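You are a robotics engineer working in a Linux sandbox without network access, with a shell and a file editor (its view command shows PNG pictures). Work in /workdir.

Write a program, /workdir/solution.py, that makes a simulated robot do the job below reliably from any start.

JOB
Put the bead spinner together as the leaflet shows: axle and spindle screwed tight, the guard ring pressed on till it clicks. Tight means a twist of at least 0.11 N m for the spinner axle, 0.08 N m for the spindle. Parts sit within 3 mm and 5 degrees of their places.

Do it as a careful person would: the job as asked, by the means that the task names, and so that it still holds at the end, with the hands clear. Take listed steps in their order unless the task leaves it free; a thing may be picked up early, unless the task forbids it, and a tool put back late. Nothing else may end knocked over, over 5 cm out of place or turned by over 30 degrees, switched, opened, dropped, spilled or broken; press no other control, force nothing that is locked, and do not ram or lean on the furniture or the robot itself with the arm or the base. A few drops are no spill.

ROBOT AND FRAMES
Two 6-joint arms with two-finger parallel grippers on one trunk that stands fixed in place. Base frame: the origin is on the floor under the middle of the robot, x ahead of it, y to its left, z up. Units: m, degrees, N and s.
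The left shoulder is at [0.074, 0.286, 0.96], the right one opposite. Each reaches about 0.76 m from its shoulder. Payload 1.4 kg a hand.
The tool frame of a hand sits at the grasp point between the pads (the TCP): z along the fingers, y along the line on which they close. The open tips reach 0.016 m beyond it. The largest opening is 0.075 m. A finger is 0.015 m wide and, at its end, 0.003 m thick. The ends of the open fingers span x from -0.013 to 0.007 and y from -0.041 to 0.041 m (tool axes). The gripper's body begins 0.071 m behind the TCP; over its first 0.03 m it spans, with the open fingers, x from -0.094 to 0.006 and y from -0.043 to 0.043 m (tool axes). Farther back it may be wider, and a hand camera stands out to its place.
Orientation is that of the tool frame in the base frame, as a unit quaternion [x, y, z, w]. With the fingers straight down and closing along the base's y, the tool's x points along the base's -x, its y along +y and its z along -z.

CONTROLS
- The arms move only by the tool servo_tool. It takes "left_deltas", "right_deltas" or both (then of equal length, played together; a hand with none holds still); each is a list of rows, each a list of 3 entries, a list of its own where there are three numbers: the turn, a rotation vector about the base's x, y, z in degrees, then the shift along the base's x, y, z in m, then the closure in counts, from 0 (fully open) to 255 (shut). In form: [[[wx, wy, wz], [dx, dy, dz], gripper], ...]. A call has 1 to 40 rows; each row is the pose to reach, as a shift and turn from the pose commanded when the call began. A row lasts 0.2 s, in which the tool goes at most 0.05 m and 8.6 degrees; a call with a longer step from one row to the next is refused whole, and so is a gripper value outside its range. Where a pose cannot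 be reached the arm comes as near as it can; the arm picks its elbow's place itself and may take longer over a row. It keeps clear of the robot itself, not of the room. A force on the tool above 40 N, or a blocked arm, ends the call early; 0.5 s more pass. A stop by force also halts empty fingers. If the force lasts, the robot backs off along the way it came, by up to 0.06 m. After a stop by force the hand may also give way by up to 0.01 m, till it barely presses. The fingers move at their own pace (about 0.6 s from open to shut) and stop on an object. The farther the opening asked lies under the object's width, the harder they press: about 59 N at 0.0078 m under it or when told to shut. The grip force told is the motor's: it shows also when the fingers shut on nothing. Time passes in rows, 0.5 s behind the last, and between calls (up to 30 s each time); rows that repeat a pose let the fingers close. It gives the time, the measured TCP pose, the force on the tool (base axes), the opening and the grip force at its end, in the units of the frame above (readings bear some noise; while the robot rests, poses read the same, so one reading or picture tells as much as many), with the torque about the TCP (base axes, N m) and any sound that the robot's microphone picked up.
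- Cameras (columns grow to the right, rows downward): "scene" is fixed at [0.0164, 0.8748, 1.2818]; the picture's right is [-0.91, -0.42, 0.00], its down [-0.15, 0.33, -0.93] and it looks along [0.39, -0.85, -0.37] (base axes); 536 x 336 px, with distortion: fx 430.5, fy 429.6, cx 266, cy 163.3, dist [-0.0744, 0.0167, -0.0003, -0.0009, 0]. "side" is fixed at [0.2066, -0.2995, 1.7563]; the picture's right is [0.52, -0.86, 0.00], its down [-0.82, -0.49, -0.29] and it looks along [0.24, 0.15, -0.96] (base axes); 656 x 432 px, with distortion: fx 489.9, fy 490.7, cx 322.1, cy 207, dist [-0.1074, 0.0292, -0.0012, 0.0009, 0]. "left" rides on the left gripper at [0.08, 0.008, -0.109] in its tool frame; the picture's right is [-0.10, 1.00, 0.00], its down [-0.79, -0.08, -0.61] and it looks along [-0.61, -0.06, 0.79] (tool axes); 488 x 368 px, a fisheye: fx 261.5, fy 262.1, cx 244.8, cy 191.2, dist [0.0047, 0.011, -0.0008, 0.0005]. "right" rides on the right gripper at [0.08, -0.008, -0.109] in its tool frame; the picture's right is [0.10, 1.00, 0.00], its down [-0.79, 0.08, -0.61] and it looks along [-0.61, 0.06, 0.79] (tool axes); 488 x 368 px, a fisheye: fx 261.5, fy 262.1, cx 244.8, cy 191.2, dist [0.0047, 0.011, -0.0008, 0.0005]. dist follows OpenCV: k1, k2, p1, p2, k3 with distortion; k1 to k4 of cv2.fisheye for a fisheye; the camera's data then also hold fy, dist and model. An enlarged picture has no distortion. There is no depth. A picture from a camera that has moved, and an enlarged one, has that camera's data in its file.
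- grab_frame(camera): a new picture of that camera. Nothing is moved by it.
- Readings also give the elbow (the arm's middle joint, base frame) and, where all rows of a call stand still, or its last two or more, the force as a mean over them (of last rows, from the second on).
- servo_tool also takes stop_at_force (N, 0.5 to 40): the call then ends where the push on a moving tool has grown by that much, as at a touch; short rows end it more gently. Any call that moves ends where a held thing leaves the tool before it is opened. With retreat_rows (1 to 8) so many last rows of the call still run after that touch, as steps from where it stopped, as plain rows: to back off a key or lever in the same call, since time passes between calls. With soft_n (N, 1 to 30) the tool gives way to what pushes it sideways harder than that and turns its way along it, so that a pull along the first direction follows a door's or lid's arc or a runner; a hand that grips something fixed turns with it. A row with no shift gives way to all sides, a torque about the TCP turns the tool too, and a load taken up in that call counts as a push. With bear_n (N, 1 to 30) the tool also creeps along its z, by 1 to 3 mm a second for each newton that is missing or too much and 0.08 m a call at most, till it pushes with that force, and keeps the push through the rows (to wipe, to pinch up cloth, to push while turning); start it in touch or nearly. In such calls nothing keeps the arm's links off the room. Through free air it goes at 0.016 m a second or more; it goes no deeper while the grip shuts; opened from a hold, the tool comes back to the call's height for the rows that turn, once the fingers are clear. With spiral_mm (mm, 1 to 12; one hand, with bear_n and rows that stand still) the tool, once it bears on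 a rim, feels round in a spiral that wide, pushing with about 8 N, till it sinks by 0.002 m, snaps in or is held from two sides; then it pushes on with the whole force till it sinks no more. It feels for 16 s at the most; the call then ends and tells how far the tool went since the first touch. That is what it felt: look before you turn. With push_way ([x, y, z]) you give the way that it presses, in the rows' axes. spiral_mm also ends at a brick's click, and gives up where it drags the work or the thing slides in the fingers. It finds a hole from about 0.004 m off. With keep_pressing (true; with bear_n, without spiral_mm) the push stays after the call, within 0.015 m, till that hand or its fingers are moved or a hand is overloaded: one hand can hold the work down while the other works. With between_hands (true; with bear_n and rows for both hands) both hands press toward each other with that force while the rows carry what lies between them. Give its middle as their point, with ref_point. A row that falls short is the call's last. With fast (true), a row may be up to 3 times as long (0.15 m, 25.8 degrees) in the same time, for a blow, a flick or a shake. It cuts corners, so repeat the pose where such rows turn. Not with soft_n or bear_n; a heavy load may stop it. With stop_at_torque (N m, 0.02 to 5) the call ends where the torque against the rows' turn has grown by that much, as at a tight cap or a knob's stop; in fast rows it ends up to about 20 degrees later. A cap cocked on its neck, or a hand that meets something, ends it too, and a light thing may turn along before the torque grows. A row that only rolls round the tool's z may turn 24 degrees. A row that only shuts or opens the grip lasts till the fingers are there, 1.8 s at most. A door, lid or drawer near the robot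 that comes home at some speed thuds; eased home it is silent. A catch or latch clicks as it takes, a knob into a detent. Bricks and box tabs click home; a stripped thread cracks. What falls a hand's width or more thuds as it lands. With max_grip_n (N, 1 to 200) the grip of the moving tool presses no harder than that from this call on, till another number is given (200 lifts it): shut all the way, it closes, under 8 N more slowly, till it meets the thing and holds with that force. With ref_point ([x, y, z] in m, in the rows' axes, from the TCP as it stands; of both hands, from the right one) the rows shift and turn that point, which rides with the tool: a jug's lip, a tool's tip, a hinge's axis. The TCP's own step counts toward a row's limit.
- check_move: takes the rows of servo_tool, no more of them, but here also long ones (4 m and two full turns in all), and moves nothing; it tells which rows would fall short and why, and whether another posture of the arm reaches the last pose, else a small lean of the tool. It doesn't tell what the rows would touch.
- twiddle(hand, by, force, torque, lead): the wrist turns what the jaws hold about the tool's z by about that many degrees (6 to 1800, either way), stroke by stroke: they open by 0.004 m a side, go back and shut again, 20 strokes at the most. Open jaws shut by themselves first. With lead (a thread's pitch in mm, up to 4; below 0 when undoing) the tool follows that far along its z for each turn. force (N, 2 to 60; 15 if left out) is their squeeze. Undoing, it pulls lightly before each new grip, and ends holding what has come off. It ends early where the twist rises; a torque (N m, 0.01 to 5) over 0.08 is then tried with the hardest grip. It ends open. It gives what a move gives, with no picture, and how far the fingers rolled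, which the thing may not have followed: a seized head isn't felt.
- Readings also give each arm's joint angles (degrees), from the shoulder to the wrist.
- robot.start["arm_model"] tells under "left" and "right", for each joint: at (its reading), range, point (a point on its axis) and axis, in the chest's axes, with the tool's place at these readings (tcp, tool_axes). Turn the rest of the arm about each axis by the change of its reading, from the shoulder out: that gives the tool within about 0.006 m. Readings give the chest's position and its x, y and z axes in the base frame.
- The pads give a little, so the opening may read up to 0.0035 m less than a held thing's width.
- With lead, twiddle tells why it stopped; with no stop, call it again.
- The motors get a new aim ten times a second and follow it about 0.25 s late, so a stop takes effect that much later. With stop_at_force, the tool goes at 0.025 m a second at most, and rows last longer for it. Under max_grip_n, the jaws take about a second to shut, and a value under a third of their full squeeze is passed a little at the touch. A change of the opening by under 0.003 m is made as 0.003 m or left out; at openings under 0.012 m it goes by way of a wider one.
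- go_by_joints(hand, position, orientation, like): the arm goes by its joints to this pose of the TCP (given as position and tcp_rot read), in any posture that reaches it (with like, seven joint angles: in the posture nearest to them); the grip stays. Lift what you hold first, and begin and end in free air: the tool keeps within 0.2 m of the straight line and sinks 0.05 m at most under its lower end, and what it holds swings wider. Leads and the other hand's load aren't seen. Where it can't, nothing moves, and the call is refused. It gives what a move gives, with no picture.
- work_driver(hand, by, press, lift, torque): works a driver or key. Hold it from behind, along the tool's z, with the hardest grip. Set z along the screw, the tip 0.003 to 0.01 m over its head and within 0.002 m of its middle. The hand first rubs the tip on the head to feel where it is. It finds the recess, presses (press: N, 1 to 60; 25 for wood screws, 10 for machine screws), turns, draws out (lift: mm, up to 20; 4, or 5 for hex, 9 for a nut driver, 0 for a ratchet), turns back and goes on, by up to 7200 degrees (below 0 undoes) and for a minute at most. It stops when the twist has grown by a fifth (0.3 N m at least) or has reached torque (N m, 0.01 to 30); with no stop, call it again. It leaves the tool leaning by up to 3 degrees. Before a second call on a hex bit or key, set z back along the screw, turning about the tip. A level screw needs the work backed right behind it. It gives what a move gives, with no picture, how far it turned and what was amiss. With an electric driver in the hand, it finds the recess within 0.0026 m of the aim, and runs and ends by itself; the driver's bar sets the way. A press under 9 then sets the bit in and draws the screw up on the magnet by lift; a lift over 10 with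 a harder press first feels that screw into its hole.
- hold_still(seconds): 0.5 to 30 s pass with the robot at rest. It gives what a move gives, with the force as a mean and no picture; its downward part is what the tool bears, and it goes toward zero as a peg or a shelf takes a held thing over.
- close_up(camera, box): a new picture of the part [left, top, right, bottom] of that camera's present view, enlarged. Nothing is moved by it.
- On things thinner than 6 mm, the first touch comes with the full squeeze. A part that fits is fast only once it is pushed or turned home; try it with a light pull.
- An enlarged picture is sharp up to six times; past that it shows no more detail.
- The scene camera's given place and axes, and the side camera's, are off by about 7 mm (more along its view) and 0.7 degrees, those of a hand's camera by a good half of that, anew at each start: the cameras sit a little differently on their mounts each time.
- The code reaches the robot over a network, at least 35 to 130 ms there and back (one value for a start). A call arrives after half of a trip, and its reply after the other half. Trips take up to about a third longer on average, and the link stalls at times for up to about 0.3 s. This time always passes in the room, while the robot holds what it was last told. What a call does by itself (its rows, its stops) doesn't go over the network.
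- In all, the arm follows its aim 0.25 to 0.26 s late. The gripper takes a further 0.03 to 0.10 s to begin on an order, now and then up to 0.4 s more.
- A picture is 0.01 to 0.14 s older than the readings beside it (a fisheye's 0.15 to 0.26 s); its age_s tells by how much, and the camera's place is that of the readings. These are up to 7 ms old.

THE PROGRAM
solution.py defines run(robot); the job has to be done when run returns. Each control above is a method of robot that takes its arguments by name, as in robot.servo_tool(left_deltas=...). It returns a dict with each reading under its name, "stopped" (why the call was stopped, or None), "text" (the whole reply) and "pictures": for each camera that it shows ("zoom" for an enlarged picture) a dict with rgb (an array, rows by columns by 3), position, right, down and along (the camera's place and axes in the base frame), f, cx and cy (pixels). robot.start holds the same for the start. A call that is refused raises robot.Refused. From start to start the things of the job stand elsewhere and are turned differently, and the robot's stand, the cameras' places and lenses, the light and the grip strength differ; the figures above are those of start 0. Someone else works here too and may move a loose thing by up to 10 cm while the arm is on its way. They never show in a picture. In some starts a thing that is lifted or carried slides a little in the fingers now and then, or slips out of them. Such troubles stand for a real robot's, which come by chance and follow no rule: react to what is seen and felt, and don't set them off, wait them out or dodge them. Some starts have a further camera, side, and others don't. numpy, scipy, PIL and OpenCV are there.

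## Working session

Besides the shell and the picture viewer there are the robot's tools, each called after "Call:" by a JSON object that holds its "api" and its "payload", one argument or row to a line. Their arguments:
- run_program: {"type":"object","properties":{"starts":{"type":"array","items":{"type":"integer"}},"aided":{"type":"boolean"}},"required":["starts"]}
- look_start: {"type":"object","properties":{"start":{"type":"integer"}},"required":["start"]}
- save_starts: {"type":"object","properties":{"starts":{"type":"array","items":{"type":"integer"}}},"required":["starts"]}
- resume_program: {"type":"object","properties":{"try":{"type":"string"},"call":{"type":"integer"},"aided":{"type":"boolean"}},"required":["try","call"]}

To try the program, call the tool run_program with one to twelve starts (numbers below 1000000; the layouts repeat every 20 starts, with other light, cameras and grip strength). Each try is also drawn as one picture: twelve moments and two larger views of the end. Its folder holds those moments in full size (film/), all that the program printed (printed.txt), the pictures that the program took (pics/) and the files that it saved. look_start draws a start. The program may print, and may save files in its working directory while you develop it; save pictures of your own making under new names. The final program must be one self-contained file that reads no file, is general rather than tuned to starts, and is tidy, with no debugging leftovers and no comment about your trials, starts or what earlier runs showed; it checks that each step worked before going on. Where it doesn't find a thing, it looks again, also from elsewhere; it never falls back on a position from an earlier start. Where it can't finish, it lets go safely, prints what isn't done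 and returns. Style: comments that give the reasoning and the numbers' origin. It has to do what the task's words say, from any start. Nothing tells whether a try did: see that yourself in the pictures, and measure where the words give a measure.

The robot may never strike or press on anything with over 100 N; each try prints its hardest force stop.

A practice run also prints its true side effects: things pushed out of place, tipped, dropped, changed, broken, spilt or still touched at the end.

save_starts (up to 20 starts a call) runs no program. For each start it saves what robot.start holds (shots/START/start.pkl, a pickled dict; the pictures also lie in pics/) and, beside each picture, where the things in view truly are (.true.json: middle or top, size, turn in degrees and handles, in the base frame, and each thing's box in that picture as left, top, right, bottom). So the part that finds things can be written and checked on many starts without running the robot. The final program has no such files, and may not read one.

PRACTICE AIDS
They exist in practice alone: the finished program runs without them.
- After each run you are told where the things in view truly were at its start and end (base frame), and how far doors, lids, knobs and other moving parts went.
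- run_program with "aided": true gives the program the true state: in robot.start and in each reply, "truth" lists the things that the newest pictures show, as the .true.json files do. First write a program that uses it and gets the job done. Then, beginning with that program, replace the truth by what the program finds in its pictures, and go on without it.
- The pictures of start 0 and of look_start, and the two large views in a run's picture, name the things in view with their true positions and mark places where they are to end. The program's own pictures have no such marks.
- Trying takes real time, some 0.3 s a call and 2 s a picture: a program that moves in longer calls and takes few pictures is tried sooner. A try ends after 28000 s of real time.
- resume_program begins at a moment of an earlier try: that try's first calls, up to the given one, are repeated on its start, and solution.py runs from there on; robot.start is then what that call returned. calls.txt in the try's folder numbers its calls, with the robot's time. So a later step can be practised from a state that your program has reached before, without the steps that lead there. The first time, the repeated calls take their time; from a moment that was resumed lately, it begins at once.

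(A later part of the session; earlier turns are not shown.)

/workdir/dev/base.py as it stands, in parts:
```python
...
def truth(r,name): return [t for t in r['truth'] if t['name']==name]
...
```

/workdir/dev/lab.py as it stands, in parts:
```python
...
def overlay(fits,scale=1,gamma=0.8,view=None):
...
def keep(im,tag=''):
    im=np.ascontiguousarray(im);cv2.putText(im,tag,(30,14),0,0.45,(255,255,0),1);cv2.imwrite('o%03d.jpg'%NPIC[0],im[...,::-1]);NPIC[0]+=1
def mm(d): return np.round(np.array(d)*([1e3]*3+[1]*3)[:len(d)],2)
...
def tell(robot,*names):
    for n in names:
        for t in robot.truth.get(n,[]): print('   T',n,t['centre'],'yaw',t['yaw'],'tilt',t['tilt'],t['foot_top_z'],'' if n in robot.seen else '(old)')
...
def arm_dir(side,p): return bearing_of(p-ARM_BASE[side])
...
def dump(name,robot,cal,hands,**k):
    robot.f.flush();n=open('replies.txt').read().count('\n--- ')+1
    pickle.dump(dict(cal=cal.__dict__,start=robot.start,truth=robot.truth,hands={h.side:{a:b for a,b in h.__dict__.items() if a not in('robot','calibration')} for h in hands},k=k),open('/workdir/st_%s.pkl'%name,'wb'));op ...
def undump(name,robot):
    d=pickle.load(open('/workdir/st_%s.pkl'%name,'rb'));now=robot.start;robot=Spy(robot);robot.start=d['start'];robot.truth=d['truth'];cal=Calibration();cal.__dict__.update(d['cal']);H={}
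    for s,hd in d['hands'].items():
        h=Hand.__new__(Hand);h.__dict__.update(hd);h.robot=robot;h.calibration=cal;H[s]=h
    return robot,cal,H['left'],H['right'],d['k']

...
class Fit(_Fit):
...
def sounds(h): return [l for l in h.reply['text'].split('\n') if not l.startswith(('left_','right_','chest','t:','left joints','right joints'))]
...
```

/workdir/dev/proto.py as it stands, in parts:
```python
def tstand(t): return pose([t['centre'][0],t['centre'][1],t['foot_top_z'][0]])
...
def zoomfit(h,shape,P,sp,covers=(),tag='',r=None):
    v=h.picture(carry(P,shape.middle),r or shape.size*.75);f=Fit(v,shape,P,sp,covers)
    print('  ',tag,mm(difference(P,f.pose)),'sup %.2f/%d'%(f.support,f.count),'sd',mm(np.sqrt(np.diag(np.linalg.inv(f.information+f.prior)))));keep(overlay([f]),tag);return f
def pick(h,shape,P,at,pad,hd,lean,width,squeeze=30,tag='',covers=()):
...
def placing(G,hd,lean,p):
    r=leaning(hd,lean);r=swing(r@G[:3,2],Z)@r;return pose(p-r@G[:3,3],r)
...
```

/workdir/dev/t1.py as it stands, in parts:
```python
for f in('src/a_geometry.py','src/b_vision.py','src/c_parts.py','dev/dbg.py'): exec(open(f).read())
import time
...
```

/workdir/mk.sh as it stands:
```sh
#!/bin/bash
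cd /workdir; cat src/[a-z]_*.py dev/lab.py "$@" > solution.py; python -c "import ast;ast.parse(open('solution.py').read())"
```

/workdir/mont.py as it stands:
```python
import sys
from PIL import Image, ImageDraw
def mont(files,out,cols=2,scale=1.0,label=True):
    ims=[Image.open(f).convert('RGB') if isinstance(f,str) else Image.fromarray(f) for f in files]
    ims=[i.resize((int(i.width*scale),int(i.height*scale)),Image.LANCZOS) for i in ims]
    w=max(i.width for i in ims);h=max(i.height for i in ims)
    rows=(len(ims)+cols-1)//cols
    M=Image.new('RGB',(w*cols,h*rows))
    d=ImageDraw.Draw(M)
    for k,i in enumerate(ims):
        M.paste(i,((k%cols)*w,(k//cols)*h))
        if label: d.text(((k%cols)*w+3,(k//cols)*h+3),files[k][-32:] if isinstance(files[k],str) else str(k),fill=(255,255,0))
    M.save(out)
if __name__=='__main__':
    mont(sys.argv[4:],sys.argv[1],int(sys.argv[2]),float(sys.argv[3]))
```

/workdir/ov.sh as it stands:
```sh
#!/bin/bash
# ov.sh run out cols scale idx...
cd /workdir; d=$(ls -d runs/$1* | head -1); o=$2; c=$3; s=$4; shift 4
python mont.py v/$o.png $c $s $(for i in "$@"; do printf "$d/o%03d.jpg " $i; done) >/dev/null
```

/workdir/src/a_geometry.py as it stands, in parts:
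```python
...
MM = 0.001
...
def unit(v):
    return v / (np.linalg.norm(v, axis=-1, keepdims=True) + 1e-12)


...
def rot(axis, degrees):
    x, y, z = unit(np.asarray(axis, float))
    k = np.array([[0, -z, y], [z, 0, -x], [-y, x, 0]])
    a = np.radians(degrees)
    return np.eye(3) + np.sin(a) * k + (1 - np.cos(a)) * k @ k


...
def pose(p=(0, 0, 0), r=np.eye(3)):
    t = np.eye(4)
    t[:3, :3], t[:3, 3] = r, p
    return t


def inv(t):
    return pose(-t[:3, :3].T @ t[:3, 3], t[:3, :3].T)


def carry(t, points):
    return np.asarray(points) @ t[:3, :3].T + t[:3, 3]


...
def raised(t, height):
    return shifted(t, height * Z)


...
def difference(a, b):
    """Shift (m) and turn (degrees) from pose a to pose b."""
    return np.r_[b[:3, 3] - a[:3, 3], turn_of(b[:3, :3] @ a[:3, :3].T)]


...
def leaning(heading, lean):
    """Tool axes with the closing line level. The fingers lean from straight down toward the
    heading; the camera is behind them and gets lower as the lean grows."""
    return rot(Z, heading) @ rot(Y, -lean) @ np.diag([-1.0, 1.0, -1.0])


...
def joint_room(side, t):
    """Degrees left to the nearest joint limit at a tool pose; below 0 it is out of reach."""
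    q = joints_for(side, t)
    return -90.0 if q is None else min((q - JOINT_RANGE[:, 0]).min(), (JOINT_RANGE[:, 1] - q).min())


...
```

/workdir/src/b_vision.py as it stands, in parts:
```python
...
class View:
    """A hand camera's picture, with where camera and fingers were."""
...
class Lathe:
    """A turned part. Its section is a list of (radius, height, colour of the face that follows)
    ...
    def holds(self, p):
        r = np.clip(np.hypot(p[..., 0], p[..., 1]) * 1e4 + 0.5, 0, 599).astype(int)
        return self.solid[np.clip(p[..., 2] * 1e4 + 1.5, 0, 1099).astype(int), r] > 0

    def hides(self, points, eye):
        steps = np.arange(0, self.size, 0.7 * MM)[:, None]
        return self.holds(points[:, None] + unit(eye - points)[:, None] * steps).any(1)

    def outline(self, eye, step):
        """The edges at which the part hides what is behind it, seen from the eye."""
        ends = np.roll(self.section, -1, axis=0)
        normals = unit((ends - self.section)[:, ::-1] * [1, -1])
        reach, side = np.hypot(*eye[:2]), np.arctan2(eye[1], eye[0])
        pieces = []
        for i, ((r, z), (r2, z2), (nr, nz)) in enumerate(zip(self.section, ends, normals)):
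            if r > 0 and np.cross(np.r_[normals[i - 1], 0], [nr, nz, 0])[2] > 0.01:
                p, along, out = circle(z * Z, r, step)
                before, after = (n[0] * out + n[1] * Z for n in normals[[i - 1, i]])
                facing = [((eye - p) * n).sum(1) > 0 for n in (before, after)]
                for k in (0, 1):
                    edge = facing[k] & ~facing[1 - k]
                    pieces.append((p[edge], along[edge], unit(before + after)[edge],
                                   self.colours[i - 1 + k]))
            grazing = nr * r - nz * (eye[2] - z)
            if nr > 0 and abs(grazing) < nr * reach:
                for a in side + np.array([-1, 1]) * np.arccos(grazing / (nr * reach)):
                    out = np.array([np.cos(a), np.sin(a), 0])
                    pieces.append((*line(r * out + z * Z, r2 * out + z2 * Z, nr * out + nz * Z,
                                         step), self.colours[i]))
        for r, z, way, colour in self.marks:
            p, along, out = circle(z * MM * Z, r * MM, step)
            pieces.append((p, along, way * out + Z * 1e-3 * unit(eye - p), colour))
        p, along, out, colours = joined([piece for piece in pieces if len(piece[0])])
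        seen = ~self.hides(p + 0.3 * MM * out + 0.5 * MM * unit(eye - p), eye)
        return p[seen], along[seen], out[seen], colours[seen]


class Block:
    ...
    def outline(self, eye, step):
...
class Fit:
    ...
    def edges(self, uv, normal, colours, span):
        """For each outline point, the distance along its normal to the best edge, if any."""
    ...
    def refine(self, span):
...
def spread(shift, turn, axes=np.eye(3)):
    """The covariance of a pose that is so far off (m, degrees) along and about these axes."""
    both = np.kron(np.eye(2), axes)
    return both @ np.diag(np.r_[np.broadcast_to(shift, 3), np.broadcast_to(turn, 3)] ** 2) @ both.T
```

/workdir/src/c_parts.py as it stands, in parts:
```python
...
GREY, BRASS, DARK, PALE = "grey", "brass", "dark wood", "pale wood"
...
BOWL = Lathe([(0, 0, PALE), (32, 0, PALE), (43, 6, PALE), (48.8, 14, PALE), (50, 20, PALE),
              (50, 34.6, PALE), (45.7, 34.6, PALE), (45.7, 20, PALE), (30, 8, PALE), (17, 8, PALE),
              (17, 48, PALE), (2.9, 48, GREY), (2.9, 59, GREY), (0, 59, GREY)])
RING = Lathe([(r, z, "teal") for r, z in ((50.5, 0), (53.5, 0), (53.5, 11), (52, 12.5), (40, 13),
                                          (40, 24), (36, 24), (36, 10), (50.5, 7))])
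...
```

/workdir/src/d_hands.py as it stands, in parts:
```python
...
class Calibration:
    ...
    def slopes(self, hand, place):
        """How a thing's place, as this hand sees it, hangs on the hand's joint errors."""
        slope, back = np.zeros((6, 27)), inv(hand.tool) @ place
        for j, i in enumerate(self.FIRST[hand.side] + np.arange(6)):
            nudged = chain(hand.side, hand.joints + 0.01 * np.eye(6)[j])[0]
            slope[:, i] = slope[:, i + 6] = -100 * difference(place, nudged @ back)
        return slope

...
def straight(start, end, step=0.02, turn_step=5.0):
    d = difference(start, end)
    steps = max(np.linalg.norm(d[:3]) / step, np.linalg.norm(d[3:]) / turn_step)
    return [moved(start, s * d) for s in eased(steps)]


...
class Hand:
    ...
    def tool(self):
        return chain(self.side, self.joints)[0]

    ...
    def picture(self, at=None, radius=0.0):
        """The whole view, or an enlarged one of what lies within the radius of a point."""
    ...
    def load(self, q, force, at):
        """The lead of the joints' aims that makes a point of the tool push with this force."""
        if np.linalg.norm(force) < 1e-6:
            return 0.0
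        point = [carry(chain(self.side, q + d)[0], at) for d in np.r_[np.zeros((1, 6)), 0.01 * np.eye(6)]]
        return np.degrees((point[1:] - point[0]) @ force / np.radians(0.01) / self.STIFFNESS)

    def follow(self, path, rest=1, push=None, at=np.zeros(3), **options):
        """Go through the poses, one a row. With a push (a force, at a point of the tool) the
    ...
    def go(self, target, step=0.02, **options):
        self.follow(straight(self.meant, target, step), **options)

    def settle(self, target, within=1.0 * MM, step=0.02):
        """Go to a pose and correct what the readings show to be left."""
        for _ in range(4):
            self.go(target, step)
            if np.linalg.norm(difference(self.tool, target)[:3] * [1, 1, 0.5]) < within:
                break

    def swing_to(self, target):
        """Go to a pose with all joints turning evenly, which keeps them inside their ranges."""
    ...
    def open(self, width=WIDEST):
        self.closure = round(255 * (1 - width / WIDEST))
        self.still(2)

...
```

Call:
{"api": "resume_program", "payload": {
  "try": "023_start10",
  "call": 355,
  "aided": true
}}

```text
start 10: the program ran to its end; ended at 552 s after 30 calls; force stops 0; side effects: none; picture: runs/024_start10/film.png
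truly, at the start (base frame, m): spinner foot middle [0.464, -0.097, 0.75], turned -87.0 degrees; ball bearing middle [0.388, -0.274, 0.768], turned 91.0 degrees; ball bearing middle [0.304, -0.276, 0.768], turned 91.0 degrees; spacer sleeve middle [0.346, -0.275, 0.773], turned 91.0 degrees; spinner bowl middle [0.459, 0.086, 0.77], turned 88.0 degrees; beading needle middle [0.476, -0.275, 0.796], turned 111.0 degrees; spinner axle middle [0.335, -0.083, 0.753], turned -11.0 degrees; guard ring middle [0.331, 0.064, 0.752], turned -84.0 degrees; spindle middle [0.296, -0.159, 0.75], turned -178.0 degrees; peg block middle [0.394, -0.274, 0.755], turned -89.0 degrees; brake cheek middle [0.358, -0.465, 0.774], turned -93.0 degrees; plain cheek middle [0.428, -0.465, 0.771], turned -86.0 degrees; coil bridge middle [0.503, -0.425, 0.779], turned 3.0 degrees; leaflet middle [0.64, -0.075, 0.873], turned -90.0 degrees; brake cheek middle [0.358, -0.545, 0.774], turned -87.0 degrees; plain cheek middle [0.428, -0.545, 0.771], turned -94.0 degrees
truly, at the end (base frame, m): spinner foot middle [0.457, -0.102, 0.75], turned -100.0 degrees; ball bearing middle [0.461, -0.079, 0.778], turned 120.0 degrees; spacer sleeve middle [0.461, -0.079, 0.789], turned 120.0 degrees; spinner bowl middle [0.461, -0.079, 0.803], turned 73.0 degrees; beading needle middle [0.475, -0.275, 0.796], turned 111.0 degrees; guard ring middle [0.331, 0.064, 0.752], turned -84.0 degrees; spindle middle [0.296, -0.159, 0.75], turned -178.0 degrees; leaflet middle [0.64, -0.075, 0.873], turned -90.0 degrees; peg block middle [0.393, -0.274, 0.755], turned -89.0 degrees; brake cheek middle [0.358, -0.465, 0.774], turned -93.0 degrees; brake cheek middle [0.358, -0.545, 0.774], turned -87.0 degrees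; plain cheek middle [0.428, -0.465, 0.771], turned -86.0 degrees; plain cheek middle [0.428, -0.545, 0.771], turned -94.0 degrees; coil bridge middle [0.503, -0.425, 0.779], turned 3.0 degrees; seed bead dish middle [0.333, -0.67, 0.753], turned 90.0 degrees; coil bridge middle [0.503, -0.535, 0.779], turned -3.0 degrees
bowl room 71.91368958023756
   bowl [-3.2   1.67 -3.19  0.35  0.03 -0.  ] sup 0.88/329 sd [0.15 0.12 0.16 0.15 0.15 0.01]
   bowl [-0.48  0.76 -0.41  0.77  0.79  0.  ] sup 0.90/299 sd [0.15 0.13 0.14 0.16 0.15 0.01]
   down [-0.47  0.43  0.17  0.05 -0.21  0.07]
   shut t 528.1 p [451.66  90.76 783.02] F [-1.9  0.3  0. ] Tq [-0.01, -0.05, 0.02] w 0.0335 g 27.0  
   up t 530.0 p [448.21  92.86 803.47] F [ 0.7  0.2 -2.9] Tq [-0.02, 0.01, -0.02] w 0.0335 g 27.6  
room 17.163049850485898
   held [ 1.4   1.02  0.73  0.88  0.25 -0.  ] sup 0.68/275 sd [0.14 0.15 0.13 0.14 0.15 2.  ]
 foot left gap [ 3.45  0.21 -1.07 -0.38 -0.08  0.46] sup 0.67/104 left [ 0.12 -0.01 -0.15 -0.23  0.11 -0.1 ] sd [0.25 0.26 0.37 0.43 0.46 0.29]
   axle [ 1.13  1.25  1.99 -0.64  0.04 -0.  ] sup 0.61/313 sd [0.14 0.17 0.42 0.13 0.13 0.01]
foot [ 1.33 -0.59  0.6   0.45 -0.81  0.25]
   T spinner bowl [0.464, -0.08, 0.839] yaw 73.0 tilt 0 [0.81, 0.869] 
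   T spinner axle [0.461, -0.08, 0.779] yaw -143.0 tilt 0 [0.752, 0.807] 
   est [460.54 -80.71 809.38] [458.8  -81.24 753.49]
   at 0.049999999999999996 [-3.18  1.49 45.38] [ 0.7 -1.4 -0.3]
   at 0.045 [-2.9   1.17 41.88] [-0.4 -0.1  0.5]
   at 0.037 [-3.27  1.34 31.47] [ 1.  -2.3  0.2]
   at 0.026999999999999996 [-3.23  1.2  22.15] [ 0.2 -0.9  0.6]
   at 0.019999999999999997 [-3.15  0.89 19.85] [ 0.7 -1.5  2.4]
   T spinner bowl [0.461, -0.079, 0.804] yaw 73.0 tilt 0 [0.773, 0.834] 
[]
   on [-0.89  0.91 -2.38  0.03  0.19  0.  ] sup 0.86/333 sd [0.13 0.15 0.17 0.16 0.15 0.01]
   T spinner bowl [0.461, -0.079, 0.803] yaw 73.0 tilt 0 [0.774, 0.833] 
   T spinner foot [0.457, -0.102, 0.75] yaw -100.0 tilt 0 [0.74, 0.761]
```

```bash
cd /workdir; ./ov.sh 024 o 4 0.8 0 1 2 3 4 5 6; cat runs/024_start10/dumps.txt
```

```text
bowlhover call 20 t 540.3
bowl call 30 t 552.4
```

View /workdir/v/o.png

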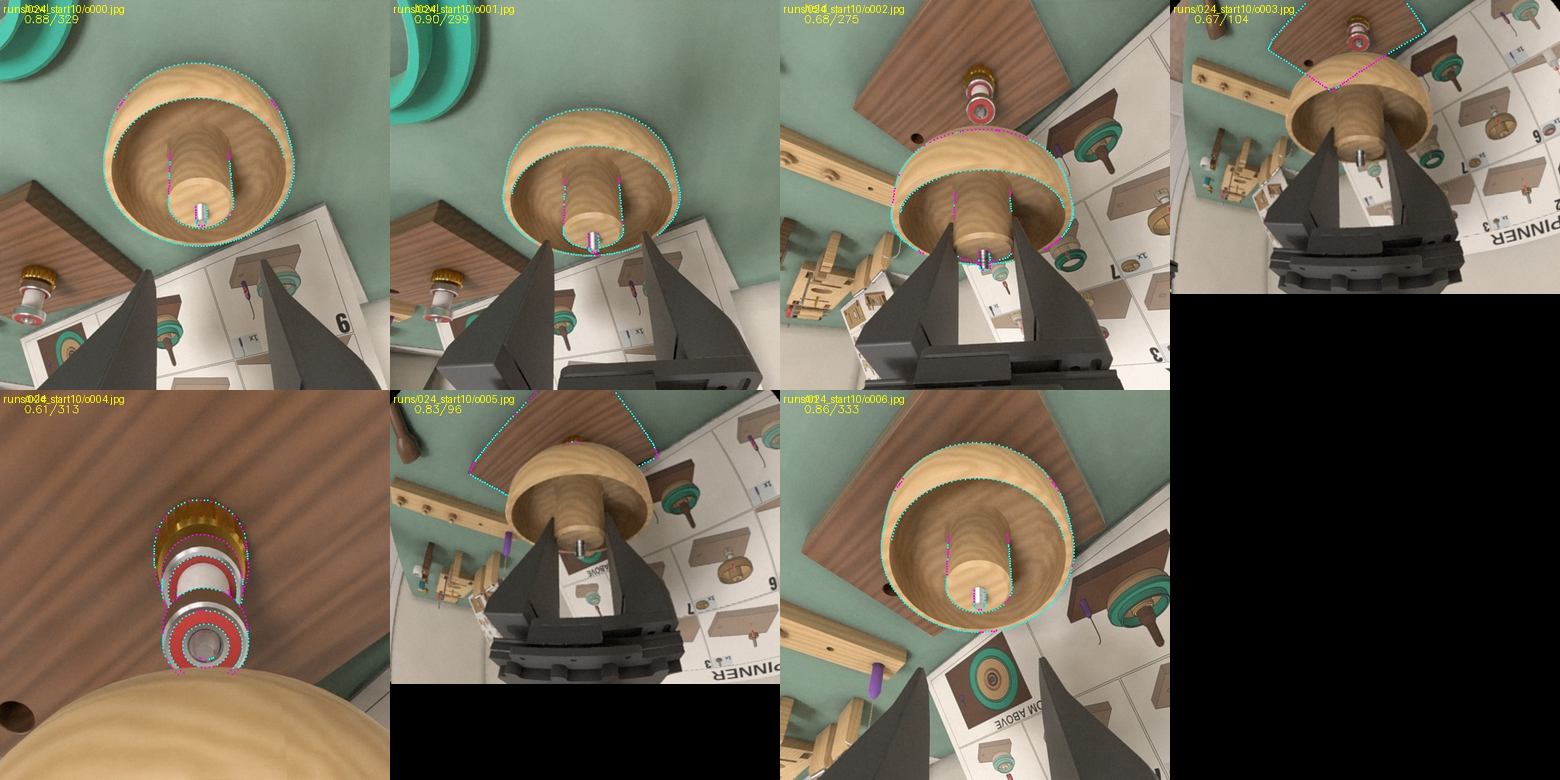

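```bash
cd /workdir; python - <<'EOF'
s=open('src/b_vision.py').read()
old=s[s.index("    def hides(self, points, eye):"):s.index("    def outline(self, eye, step):\n        \"\"\"The edges at which")]
new='''    def hides(self, points, eye):
        """Whether the part lies between these points and the eye."""
        way = unit(eye - points)
        first = np.maximum(((self.middle - points) * way).sum(1) - self.size / 2, 0)
        steps = first[:, None] + np.arange(0, self.size, 0.7 * MM)
        return self.holds(points[:, None] + way[:, None] * steps[..., None]).any(1)

'''
open('src/b_vision.py','w').write(s.replace(old,new))
EOF
cat > dev/x13.py <<'EOF'
def run(robot):
    robot,cal,L,R,k=undump('bowl',robot);h=L;LEAN=25;B=pose(k['B'][:3,3])
    h.go(raised(h.meant,.03))
    P=tstand(robot.truth['guard ring'][0]);hd=arm_dir('left',P[:3,3]);side=rot(Z,hd)@Y
    G=pick(h,RING,P,.0155*Z+.038*side,np.array([.007,0,.016])*[.5,1,1]+[0,0,.0015],hd,LEAN,.022,tag='ring')
    hd=arm_dir('left',B[:3,3]);top=.0346
    h.swing_to(raised(h.meant,.05))
    h.swing_to(placing(G,hd,LEAN,B[:3,3]+(top+.06)*Z));print('room',joint_room('left',h.meant))
    for up in(.045,.012):
        h.settle(placing(G,hd,LEAN,B[:3,3]+(top+up)*Z))
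        f=zoomfit(h,RING,h.tool@G,spread(.0015,2),[(BOWL,B)],tag='held');G=inv(h.tool)@f.pose
        f=zoomfit(h,BOWL,B,spread(.002,[.5,.5,.01]),[(RING,h.tool@G)],tag='bowl');B=pose(f.pose[:3,3])
    h.settle(placing(G,hd,LEAN,B[:3,3]+(top+.003)*Z),.0007);h.picture()
    tell(robot,'spinner bowl','guard ring');print('   est',mm((h.tool@G)[:3,3]),mm(B[:3,3]))
    for z in(top-.002,top-.005,top-.008):
        h.follow(straight(h.meant,placing(G,hd,LEAN,B[:3,3]+z*Z),.003),push=-1*Z,at=G[:3,3]);d=(h.tool@G)[:3,3]-B[:3,3];print('   at',z,mm(d),h.force,*sounds(h))
        h.picture();tell(robot,'guard ring')
        if d[2]-z>.003: break
    h.follow([h.tool]*2,push=np.zeros(3));h.open(.022);print(sounds(h));h.go(raised(h.tool,.06));Q=raised(B,.03)
    f=zoomfit(h,RING,Q,spread([.002,.002,.004],[2,2,.01]),[(BOWL,B)],tag='on');tell(robot,'guard ring','spinner bowl','spinner foot');print(mm(f.pose[:3,3]-B[:3,3]))
    dump('ring',robot,cal,[L,R],B=B,Q=f.pose)
EOF
./mk.sh dev/proto.py dev/x13.py
```

```text
(no output)
```

Call:
{"api": "resume_program", "payload": {
  "try": "024_start10",
  "call": 385,
  "aided": true
}}

```text
start 10: the program ran to its end; ended at 595 s after 41 calls; force stops 0; side effects: none; picture: runs/025_start10/film.png
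truly, at the start (base frame, m): spinner foot middle [0.464, -0.097, 0.75], turned -87.0 degrees; ball bearing middle [0.388, -0.274, 0.768], turned 91.0 degrees; ball bearing middle [0.304, -0.276, 0.768], turned 91.0 degrees; spacer sleeve middle [0.346, -0.275, 0.773], turned 91.0 degrees; spinner bowl middle [0.459, 0.086, 0.77], turned 88.0 degrees; beading needle middle [0.476, -0.275, 0.796], turned 111.0 degrees; spinner axle middle [0.335, -0.083, 0.753], turned -11.0 degrees; guard ring middle [0.331, 0.064, 0.752], turned -84.0 degrees; spindle middle [0.296, -0.159, 0.75], turned -178.0 degrees; peg block middle [0.394, -0.274, 0.755], turned -89.0 degrees; brake cheek middle [0.358, -0.465, 0.774], turned -93.0 degrees; plain cheek middle [0.428, -0.465, 0.771], turned -86.0 degrees; coil bridge middle [0.503, -0.425, 0.779], turned 3.0 degrees; leaflet middle [0.64, -0.075, 0.873], turned -90.0 degrees; brake cheek middle [0.358, -0.545, 0.774], turned -87.0 degrees; plain cheek middle [0.428, -0.545, 0.771], turned -94.0 degrees
truly, at the end (base frame, m): spinner foot middle [0.457, -0.102, 0.75], turned -100.0 degrees; spinner bowl middle [0.461, -0.079, 0.803], turned 73.0 degrees; beading needle middle [0.475, -0.275, 0.796], turned 111.0 degrees; guard ring middle [0.461, -0.079, 0.815], turned -85.0 degrees; spindle middle [0.296, -0.159, 0.75], turned -178.0 degrees; leaflet middle [0.64, -0.075, 0.873], turned -90.0 degrees; brake cheek middle [0.358, -0.465, 0.774], turned -93.0 degrees; brake cheek middle [0.358, -0.545, 0.774], turned -87.0 degrees; peg block middle [0.393, -0.274, 0.755], turned -89.0 degrees; plain cheek middle [0.428, -0.465, 0.771], turned -86.0 degrees; plain cheek middle [0.428, -0.545, 0.771], turned -94.0 degrees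; coil bridge middle [0.503, -0.425, 0.779], turned 3.0 degrees; seed bead dish middle [0.333, -0.67, 0.753], turned 90.0 degrees; coil bridge middle [0.503, -0.535, 0.779], turned -3.0 degrees
ring room 46.94244372070591
   ring [-4.97 -1.02 -3.57  1.06  0.47 -0.  ] sup 0.69/350 sd [0.07 0.15 0.17 0.18 0.16 0.01]
   ring [ 0.65  0.72 -0.11  1.71  0.81 -0.  ] sup 0.71/326 sd [0.07 0.15 0.14 0.14 0.14 0.01]
   down [ 0.39  1.44  0.19  0.25 -0.02  0.3 ]
   shut t 571.6 p [348.33  96.77 768.36] F [ 0.5 -1.4  1.2] Tq [0.03, 0.0, 0.01] w 0.0031 g 29.9  
   up t 573.6 p [347.67  98.75 792.61] F [-0.2  0.5 -1.5] Tq [-0.02, -0.03, 0.02] w 0.0031 g 30.1  
room 23.621221085085295
   held [ 3.23  0.57  2.14  1.02  1.   -0.  ] sup 0.66/275 sd [0.08 0.15 0.15 0.16 0.18 2.  ]
   bowl [-0.31 -0.54  0.04  0.39 -0.16 -0.  ] sup 0.89/162 sd [0.12 0.16 0.27 0.2  0.21 0.01]
   held [ 1.28  0.42 -0.62  0.14 -0.38 -0.  ] sup 0.72/281 sd [0.08 0.17 0.16 0.14 0.17 2.  ]
   bowl [-0.66  0.51  0.52  0.73  0.    0.  ] sup 0.72/177 sd [0.13 0.21 0.18 0.17 0.19 0.01]
   T spinner bowl [0.461, -0.079, 0.803] yaw 73.0 tilt 0 [0.774, 0.833] 
   T guard ring [0.462, -0.078, 0.825] yaw -85.0 tilt 1 [0.811, 0.838] 
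   est [458.15 -79.8  810.62] [456.95 -80.37 773.67]
   at 0.0326 [-0.79  1.52 29.43] [0.7 0.1 0.9]
   T guard ring [0.461, -0.077, 0.817] yaw -85.0 tilt 1 [0.804, 0.83] 
   at 0.029599999999999998 [-0.42  0.95 27.54] [ 0.7 -1.   1.2]
   T guard ring [0.461, -0.078, 0.815] yaw -85.0 tilt 1 [0.802, 0.828] 
   at 0.0266 [-0.19  0.65 27.26] [ 1.6 -2.3  3.4]
   T guard ring [0.461, -0.078, 0.815] yaw -85.0 tilt 1 [0.802, 0.829] 
[]
   on [ 2.23  0.84 -2.54  1.09  0.41  0.  ] sup 0.72/345 sd [0.07 0.14 0.16 0.17 0.16 0.01]
   T guard ring [0.461, -0.079, 0.815] yaw -85.0 tilt 0 [0.803, 0.827] 
   T spinner bowl [0.461, -0.079, 0.803] yaw 73.0 tilt 0 [0.774, 0.833] 
   T spinner foot [0.457, -0.102, 0.75] yaw -100.0 tilt 0 [0.74, 0.761] 
[ 2.23  0.84 27.46]
```

```bash
cd /workdir; ./ov.sh 025 o 4 0.8 0 1 2 3 4 5 6; cat runs/025_start10/dumps.txt
```

```text
ring call 41 t 594.9
```

View /workdir/v/o.png

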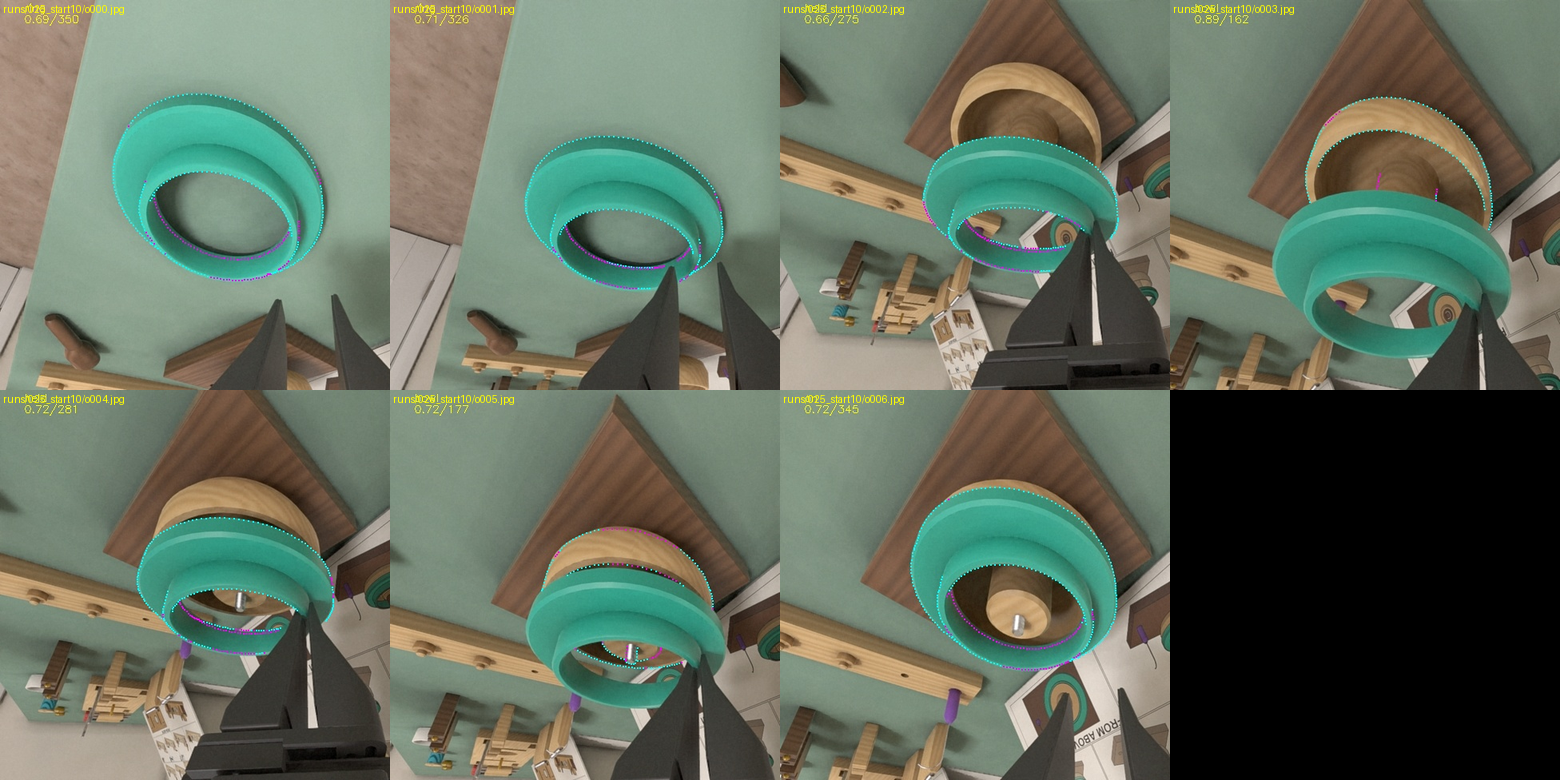

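```bash
cd /workdir; cat > dev/x14.py <<'EOF'
def run(robot):
    robot,cal,L,R,k=undump('ring',robot);h=L;LEAN=25;Q=pose(k['Q'][:3,3]);B=k['B']
    hd=arm_dir('left',B[:3,3]);pt=np.array([.007,0,.0153])
    def at(up): r=leaning(hd,LEAN);return pose(Q[:3,3]+(.024+up)*Z-r@pt,r)
    h.open(.074);h.settle(at(.02));f=zoomfit(h,RING,Q,spread([.002,.002,.002],[1,1,.01]),[(BOWL,B)],tag='on');Q=pose(f.pose[:3,3]*[.5,.5,1]+B[:3,3]*[.5,.5,0])
    h.settle(at(.003));dump('prepress',robot,cal,[L,R],B=B,Q=Q)
    for F in(2,5,8,12,16,20,25,30,34):
        h.follow([at(0)]*2,push=-F*Z,at=pt);d=carry(h.tool,pt)-Q[:3,3];s=sounds(h);f=h.force;v=h.picture(Q[:3,3],.08);t=robot.truth['guard ring'][0]
        print(F,mm(d),mm(difference(at(0),h.tool))[3:],f,s,t['centre'],t['tilt'],t['foot_top_z'])
        if s: break
    keep(v.lens['rgb'])
    h.follow([at(0)]*2,push=0*Z,at=pt);h.go(at(.04));f=zoomfit(h,RING,Q,spread([.002,.002,.004],[2,2,.01]),[(BOWL,B)],tag='on');tell(robot,'guard ring','spinner bowl','spinner foot')
    dump('pressed',robot,cal,[L,R],B=B,Q=f.pose)
EOF
./mk.sh dev/proto.py dev/x14.py
```

```text
(no output)
```

Call:
{"api": "resume_program", "payload": {
  "try": "025_start10",
  "call": 426,
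  "aided": true
}}

```text
start 10: the program ran to its end; ended at 612 s after 20 calls; force stops 0; side effects: none; picture: runs/026_start10/film.png
truly, at the start (base frame, m): spinner foot middle [0.464, -0.097, 0.75], turned -87.0 degrees; ball bearing middle [0.388, -0.274, 0.768], turned 91.0 degrees; ball bearing middle [0.304, -0.276, 0.768], turned 91.0 degrees; spacer sleeve middle [0.346, -0.275, 0.773], turned 91.0 degrees; spinner bowl middle [0.459, 0.086, 0.77], turned 88.0 degrees; beading needle middle [0.476, -0.275, 0.796], turned 111.0 degrees; spinner axle middle [0.335, -0.083, 0.753], turned -11.0 degrees; guard ring middle [0.331, 0.064, 0.752], turned -84.0 degrees; spindle middle [0.296, -0.159, 0.75], turned -178.0 degrees; peg block middle [0.394, -0.274, 0.755], turned -89.0 degrees; brake cheek middle [0.358, -0.465, 0.774], turned -93.0 degrees; plain cheek middle [0.428, -0.465, 0.771], turned -86.0 degrees; coil bridge middle [0.503, -0.425, 0.779], turned 3.0 degrees; leaflet middle [0.64, -0.075, 0.873], turned -90.0 degrees; brake cheek middle [0.358, -0.545, 0.774], turned -87.0 degrees; plain cheek middle [0.428, -0.545, 0.771], turned -94.0 degrees
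truly, at the end (base frame, m): spinner foot middle [0.457, -0.102, 0.75], turned -100.0 degrees; spinner bowl middle [0.461, -0.079, 0.803], turned 75.0 degrees; beading needle middle [0.475, -0.275, 0.796], turned 111.0 degrees; guard ring middle [0.461, -0.08, 0.814], turned -83.0 degrees; spindle middle [0.296, -0.159, 0.75], turned -178.0 degrees; leaflet middle [0.64, -0.075, 0.873], turned -90.0 degrees; peg block middle [0.393, -0.274, 0.755], turned -89.0 degrees; brake cheek middle [0.358, -0.465, 0.774], turned -93.0 degrees; brake cheek middle [0.358, -0.545, 0.774], turned -87.0 degrees; plain cheek middle [0.428, -0.465, 0.771], turned -86.0 degrees; plain cheek middle [0.428, -0.545, 0.771], turned -94.0 degrees; coil bridge middle [0.503, -0.425, 0.779], turned 3.0 degrees; seed bead dish middle [0.333, -0.67, 0.753], turned 90.0 degrees; coil bridge middle [0.503, -0.535, 0.779], turned -3.0 degrees
   on [-2.22 -1.91  0.06  1.07  0.86  0.  ] sup 0.71/356 sd [0.08 0.1  0.13 0.16 0.15 0.01]
2 [ 0.11 -2.89 23.59] [-0.45 -0.09 -0.03] [ 1.  -1.9  4.3] [] [0.461, -0.081, 0.815] 4 [0.798, 0.833]
5 [-0.19 -2.42 21.98] [-0.69 -0.12  0.09] [-2.8  2.2  5.7] [] [0.46, -0.081, 0.815] 5 [0.798, 0.833]
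8 [-1.01 -2.51 21.29] [-0.71  0.2   0.11] [ 1.  -0.4  8.4] [] [0.46, -0.082, 0.815] 5 [0.797, 0.833]
12 [-2.47 -2.66 17.99] [-0.78  0.73  0.12] [ 0.9 -1.4 12.4] [] [0.46, -0.082, 0.815] 6 [0.796, 0.834]
16 [-5.02 -2.59 15.65] [-0.67  1.47  0.08] [-1.3  2.7 16.7] [] [0.459, -0.082, 0.815] 6 [0.795, 0.835]
20 [-6.36 -1.18 11.99] [-0.71  2.16  0.16] [ 0.4  1.3 20.5] ['heard: snap'] [0.46, -0.081, 0.814] 6 [0.795, 0.834]
   on [-0.03 -0.97 -0.5   0.98  0.57 -0.  ] sup 0.70/377 sd [0.08 0.09 0.14 0.15 0.15 0.01]
   T guard ring [0.461, -0.08, 0.814] yaw -83.0 tilt 0 [0.802, 0.826] 
   T spinner bowl [0.461, -0.079, 0.803] yaw 75.0 tilt 0 [0.774, 0.833] 
   T spinner foot [0.457, -0.102, 0.75] yaw -100.0 tilt 0 [0.74, 0.761]
```

```bash
cd /workdir; ./ov.sh 026 o 3 0.8 0 1 2; cat runs/026_start10/dumps.txt
```

```text
prepress call 5 t 600.3
pressed call 20 t 612.2
```

View /workdir/v/o.png

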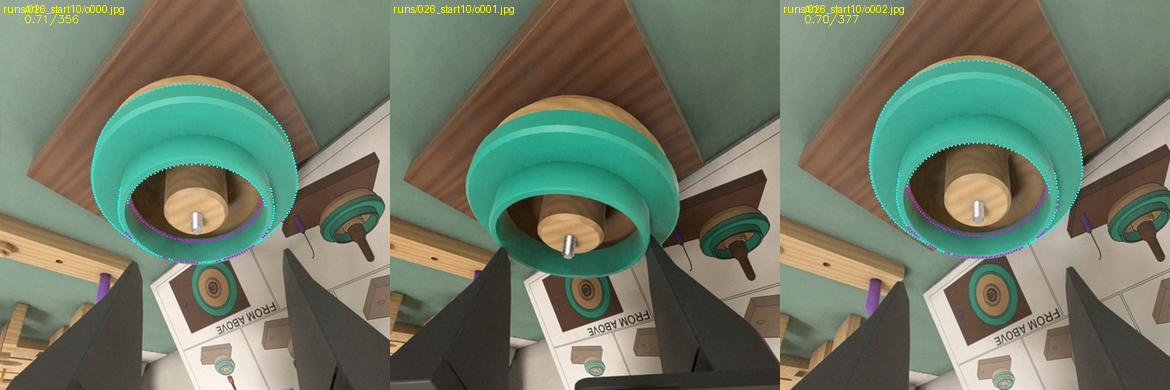

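```bash
cd /workdir; cat dev/prof.py | head -50; cat dev/dbg.py; python - <<'EOF'
import cv2,glob
fs=sorted(glob.glob('/workdir/runs/026_start10/pics/*zoom.png'));print(fs)
ims=[cv2.resize(cv2.imread(f)[90:400,70:420],None,fx=1.45,fy=1.45,interpolation=cv2.INTER_CUBIC) for f in (fs[1],fs[3],fs[6])]
cv2.imwrite('/workdir/v/o.png',cv2.hconcat(ims))
EOF
```

```text
for f in('src/a_geometry.py','src/b_vision.py','dev/dbg.py'): exec(open(f).read())
from scipy.optimize import least_squares
L=load('005');tint={'right':table_tint(L[0]['pic']['rgb']),'left':table_tint(L[18]['pic']['rgb'])}
G,B,D,P='grey','brass','dark wood','pale wood'
def lying(c,az,h,tilt=90):
    a=rot(Z,az)@rot(Y,tilt)@Z; return pose(np.array(c)-a*h/2,swing(Z,a))
M={
'axle':(lambda t,c0,c1,s1,rs,rr,tip,rt,ch:Lathe([(0,0,G),(2.3,0,G),(2.8,.6,G),(2.8,c0,B),(12.8-ch,c0,B),(12.8,c0+ch,B),(12.8,c1-ch,B),(12.8-ch,c1,B),(rs,c1,B),(rs,s1,B),(rr,s1,G),(rr,tip,G),(rt,t,G),(0,t,G)]),[54,10,20,22,6,3.9,51.5,2.5,.6],[0,1,2,3],lying([0.335,-0.083,0.753],-11+0,.054)),
'spindle':(lambda h,z1,z2,r2,z3,r3,r4:Lathe([(0,0,D),(11.4,0,D),(12,.6,D),(12,z1,D),(r2,z2,D),(r3,z3,D),(r4,h,D),(0,h,D)]),[72,12,25,7.3,67,6,4.3],[4,5,6,7],lying([0.296,-0.159,0.75],-178+0,.072,97)),
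'needle':(lambda r,z1,r2,z2:Lathe([(0,0,'purple'),(r,0,'purple'),(r,z1,'purple'),(r2,z2,'purple'),(0,z2,'purple')]),[6,40,3,46],[12,13,14,15],pose([t for t in L[12]['truth'] if 'needle' in t['name']][0]['centre'][:2]+[0.744])),
'bearing':(lambda r1,r2,ch:Lathe([(4.2,0,G),(11-ch,0,G),(11,ch,G),(11,7-ch,G),(11-ch,7,G),(4.2,7,G)],[(r1,7,1,'red'),(r2,7,-1,'red')]),[9.4,5.9,.4],[8,9],pose([0.304,-0.276,0.765])),
'sleeve':(lambda h,ri:Lathe([(ri,0,G),(7,0,G),(7,h,G),(ri+.5,h,G),(ri,h-.5,G)]),[16,4.2],[10,11],pose([0.346,-0.275,0.765])),
'ring':(lambda z1,rc,z2,ri,h,r1:Lathe([(50.5,0,'teal'),(53.5,0,'teal'),(53.5,z1,'teal'),(r1,z1+1.5,'teal'),(rc,z2,'teal'),(rc,h,'teal'),(ri,h,'teal'),(ri,10,'teal'),(50.5,7,'teal')]),[8,40,13,36,24,52],[18,19,20,21],pose([0.331,0.064,0.74])),
'bowl':(lambda r0,r1,r2,z3,h,ri,rh,zh,zs:Lathe([(0,0,P),(r0,0,P),(r1,6,P),(r2,14,P),(50,z3,P),(50,h,P),(ri,h,P),(ri,20,P),(30,8,P),(rh,8,P),(rh,zh,P),(2.9,zh,G),(2.9,zs,G),(0,zs,G)]),[32,42,47.5,24,34,46,16,49,59],[22,23,24,25],pose([0.459,0.086,0.74])),
}
ims=[]
for name in sys.argv[1:]:
    mk,x0,idx,guess=M[name];x=np.array(x0,float);V=[oldview(L[i],tint[L[i]['cam']]) for i in idx]
    if name in('axle','spindle'):
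        c=carry(guess,mk(*x).middle)
        tr=[t for t in L[idx[0]]['truth'] if t['name']==('spindle' if name=='spindle' else 'spinner axle')][0];guess=shifted(guess,np.array(tr['centre'])-c);c=np.array(tr['centre']);print(tr)
        guess=max((Fit(V[0],mk(*x),turned(guess,rot(Z,a),c),.012,5) for a in range(0,360,10)),key=lambda f:f.support).pose; print(name,'dir',bearing_of(guess[:3,2]))
    F=[]
    for k,v in enumerate(V):
        F.append(Fit(v,mk(*x),guess,.010,4) if k%2==0 else Fit(v,mk(*x),F[-1].pose,.001,3))
    for it in range(8):
        rows=[];rhs=[];n=len(x)
        A=np.zeros((n,n));bb=np.zeros(n)
        for f in F[1::2]:
            f.shape=mk(*x);f.guess=f.pose;span=8 if it<4 else 3;f.refine(span)
            p,uv,nn,c=f.outline();g,ok=f.edges(uv,nn,c,span);w=ok/(1+(g/(span/3))**2)
            sl=np.stack([((f.view.pixels(p+1e-5*e)-uv)*nn).sum(1)*1e5 for e in np.eye(3)],1);sl=np.c_[sl,np.cross(p-f.pose[:3,3],sl)*np.pi/180]
            Jp=np.zeros((len(p),n))
            for j in range(n):
                xx=x.copy();xx[j]+=.05;f.shape=mk(*xx);u2=f.outline()[1];d=u2[None]-uv[:,None];k=(d**2).sum(2).argmin(1)
                dd=(d[np.arange(len(p)),k]*nn).sum(1);Jp[:,j]=np.where(abs(dd)<1.2,dd/.05,0)
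            f.shape=mk(*x)
            W=np.sqrt(w)[:,None];Q=np.linalg.solve((sl*W).T@(sl*W)+np.diag([1,1,1,.3,.3,.3]),(sl*W).T@np.c_[Jp*W,g*W[:,0]]);Rr=np.c_[Jp*W,g*W[:,0]]-(sl*W)@Q
            A+=Rr[:,:-1].T@Rr[:,:-1];bb+=Rr[:,:-1].T@Rr[:,-1]
        x+=np.linalg.solve(A+2*np.eye(n),bb-2*(x-x0))
    print(name,np.round(x,2),'sd',np.round(np.sqrt(np.diag(np.linalg.inv(A+2*np.eye(n)))),2),[round(f.support,2) for f in F])
    ims+=[overlay([f]) for f in F[1::2]]
mont(ims,'v/pr.png',4,0.9)
import pickle,glob,sys,os
sys.path.insert(0,'/workdir')
from mont import mont
np.set_printoptions(precision=4,suppress=True,linewidth=170)
def overlay(fits,scale=1,gamma=0.8):
    v=fits[0].view;im=cv2.resize((255*(v.lens['rgb']/255.)**gamma).astype(np.uint8),None,fx=scale,fy=scale,interpolation=cv2.INTER_CUBIC)
    for k,f in enumerate(fits):
        p,uv,n,c=f.outline()
        if len(p)<2: continue
        g,ok=f.edges(uv,n,c,3)
        for u,o,gg in zip(uv,ok,g):
            x,y=(int(round(t)) for t in (u+.5)*scale-.5)
            cv2.rectangle(im,(x,y),(x+1,y+1),(0,255,255) if o and abs(gg)<1.3 else (255,0,255),-1)
        cv2.putText(im,'%.2f/%d'%(f.support,f.count),(30,14+14*k),0,0.45,(255,255,0),1)
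    return im
def load(run): return pickle.load(open(glob.glob(f'/workdir/runs/{run}*/log.pkl')[0],'rb'))
def oldview(e,tint):
    s=e['state'];h=e['cam'];tool=pose(s[h+'_position'],Rotation.from_quat(s[h+'_tcp_rot']).as_matrix())
    return View(e['pic'],tint,tool,inv(tool)@camera_pose(e['pic']),s[h+'_gripper_width'])
['/workdir/runs/026_start10/pics/482_zoom.png', '/workdir/runs/026_start10/pics/486_zoom.png', '/workdir/runs/026_start10/pics/489_zoom.png', '/workdir/runs/026_start10/pics/491_zoom.png', '/workdir/runs/026_start10/pics/493_zoom.png', '/workdir/runs/026_start10/pics/495_zoom.png', '/workdir/runs/026_start10/pics/497_zoom.png', '/workdir/runs/026_start10/pics/499_zoom.png', '/workdir/runs/026_start10/pics/502_zoom.png']
```

View /workdir/v/o.png

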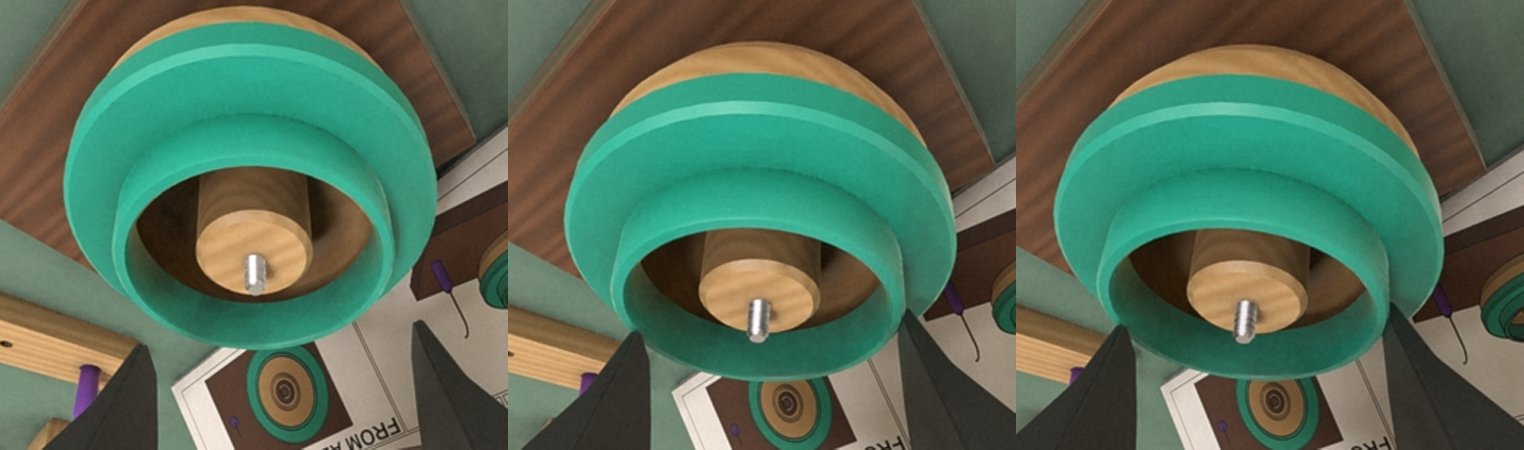

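```bash
cd /workdir; cat > dev/off.py <<'EOF'
# offline helpers
import glob,sys,os,pickle
sys.path.insert(0,'/workdir');os.chdir('/workdir')
for f in sorted(glob.glob('/workdir/src/[a-z]_*.py'))+['/workdir/dev/lab.py','/workdir/dev/proto.py']: exec(compile(open(f).read(),f,'exec'))
from mont import mont
def records(path):
    out=[]
    for p in sorted(glob.glob(path)):
        with open(p,'rb') as f:
            while True:
                try: e=pickle.load(f);e['run']=p.split('/')[-2];out.append(e)
                except EOFError: break
    return out
def viewof(e): return View(e['lens'],e['tint'],e['tool'],e['mount'],e['opening'])
def profile(E,mk,x0,prior=2,show=None,iters=8):
    x=np.array(x0,float);n=len(x);F=[]
    for e in E: F.append(Fit(viewof(e),mk(*x),e['pose'],spread(.002,3),[(globals()[a],b) for a,b in e['covers']]))
    for it in range(iters):
        A=np.zeros((n,n));bb=np.zeros(n)
        for f in F:
            f.shape=mk(*x);f.guess=f.pose;span=7 if it<iters/2 else 3;f.refine(span)
            p,uv,nn,c=f.outline();g,ok=f.edges(uv,nn,c,span);w=ok/(1+(g/(span/3))**2);sl=f.slopes(p,uv,nn);Jp=np.zeros((len(p),n))
            for j in range(n):
                xx=x.copy();xx[j]+=.05;f.shape=mk(*xx);u2=f.outline()[1];d=u2[None]-uv[:,None];k=(d**2).sum(2).argmin(1)
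                dd=(d[np.arange(len(p)),k]*nn).sum(1);Jp[:,j]=np.where(abs(dd)<1.2,dd/.05,0)
            f.shape=mk(*x)
            W=np.sqrt(w)[:,None];Q=np.linalg.solve((sl*W).T@(sl*W)+np.diag([1,1,1,.3,.3,.3]),(sl*W).T@np.c_[Jp*W,g*W[:,0]]);Rr=np.c_[Jp*W,g*W[:,0]]-(sl*W)@Q
            A+=Rr[:,:-1].T@Rr[:,:-1];bb+=Rr[:,:-1].T@Rr[:,-1]
        x+=np.linalg.solve(A+prior*np.eye(n),bb-prior*(x-x0))
    for f in F: f.shape=mk(*x);f.refine(3)
    print(np.round(x,2),'sd',np.round(np.sqrt(np.diag(np.linalg.inv(A+prior*np.eye(n)))),2),[round(float(f.support),2) for f in F])
    return x,F
EOF
cat > dev/p3.py <<'EOF'
exec(open('/workdir/dev/off.py').read())
E=records('runs/02[456]*/fits.pkl');T='teal';P=PALE;G=GREY
x,F=profile([e for e in E if e['shape']=='RING'],lambda z1,r1,ro,z2,ri,h,zi,c:Lathe([(50.5,0,T),(53.5,0,T),(53.5,z1,T),(r1,z1+1.5,T),(ro,z2,T),(ro,h-c,T),(ro-c,h,T),(ri+c,h,T),(ri,h-c,T),(ri,zi,T),(50.5,7,T)]),[8.5,52,39.3,13,36,24,11.5,.8])
x,F2=profile([e for e in E if e['shape']=='BOWL'],lambda r0,r1,r2,z3,h,ri,rh,zh,zs,c:Lathe([(0,0,P),(r0,0,P),(r1,6,P),(r2,14,P),(50,z3,P),(50,h-.8,P),(49.2,h,P),(ri+.8,h,P),(ri,h-.8,P),(ri,20,P),(30,8,P),(rh,8,P),(rh,zh-c,P),(rh-c,zh,P),(2.9,zh,G),(2.9,zs-.6,G),(2.3,zs,G),(0,zs,G)]),[32,43,48.5,21,34.6,45.7,17,48,59,1])
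mont([overlay([f]) for f in F[1:5]+F2[1:5]],'v/o.png',4,.8)
EOF
python dev/p3.py
```

```text
[ 8.85 52.17 39.46 13.   35.88 23.84  6.11  0.08] sd [0.13 0.05 0.04 0.71 0.04 0.21 0.11 0.21] [0.94, 0.91, 0.97, 0.93, 0.95, 0.93, 0.93]
[32.   44.78 48.72 17.22 35.39 45.83 17.08 49.26 59.75  1.9 ] sd [0.71 0.12 0.09 0.22 0.21 0.06 0.05 0.38 0.23 0.39] [0.92, 0.85, 0.77, 0.9, 0.94, 0.85]
```

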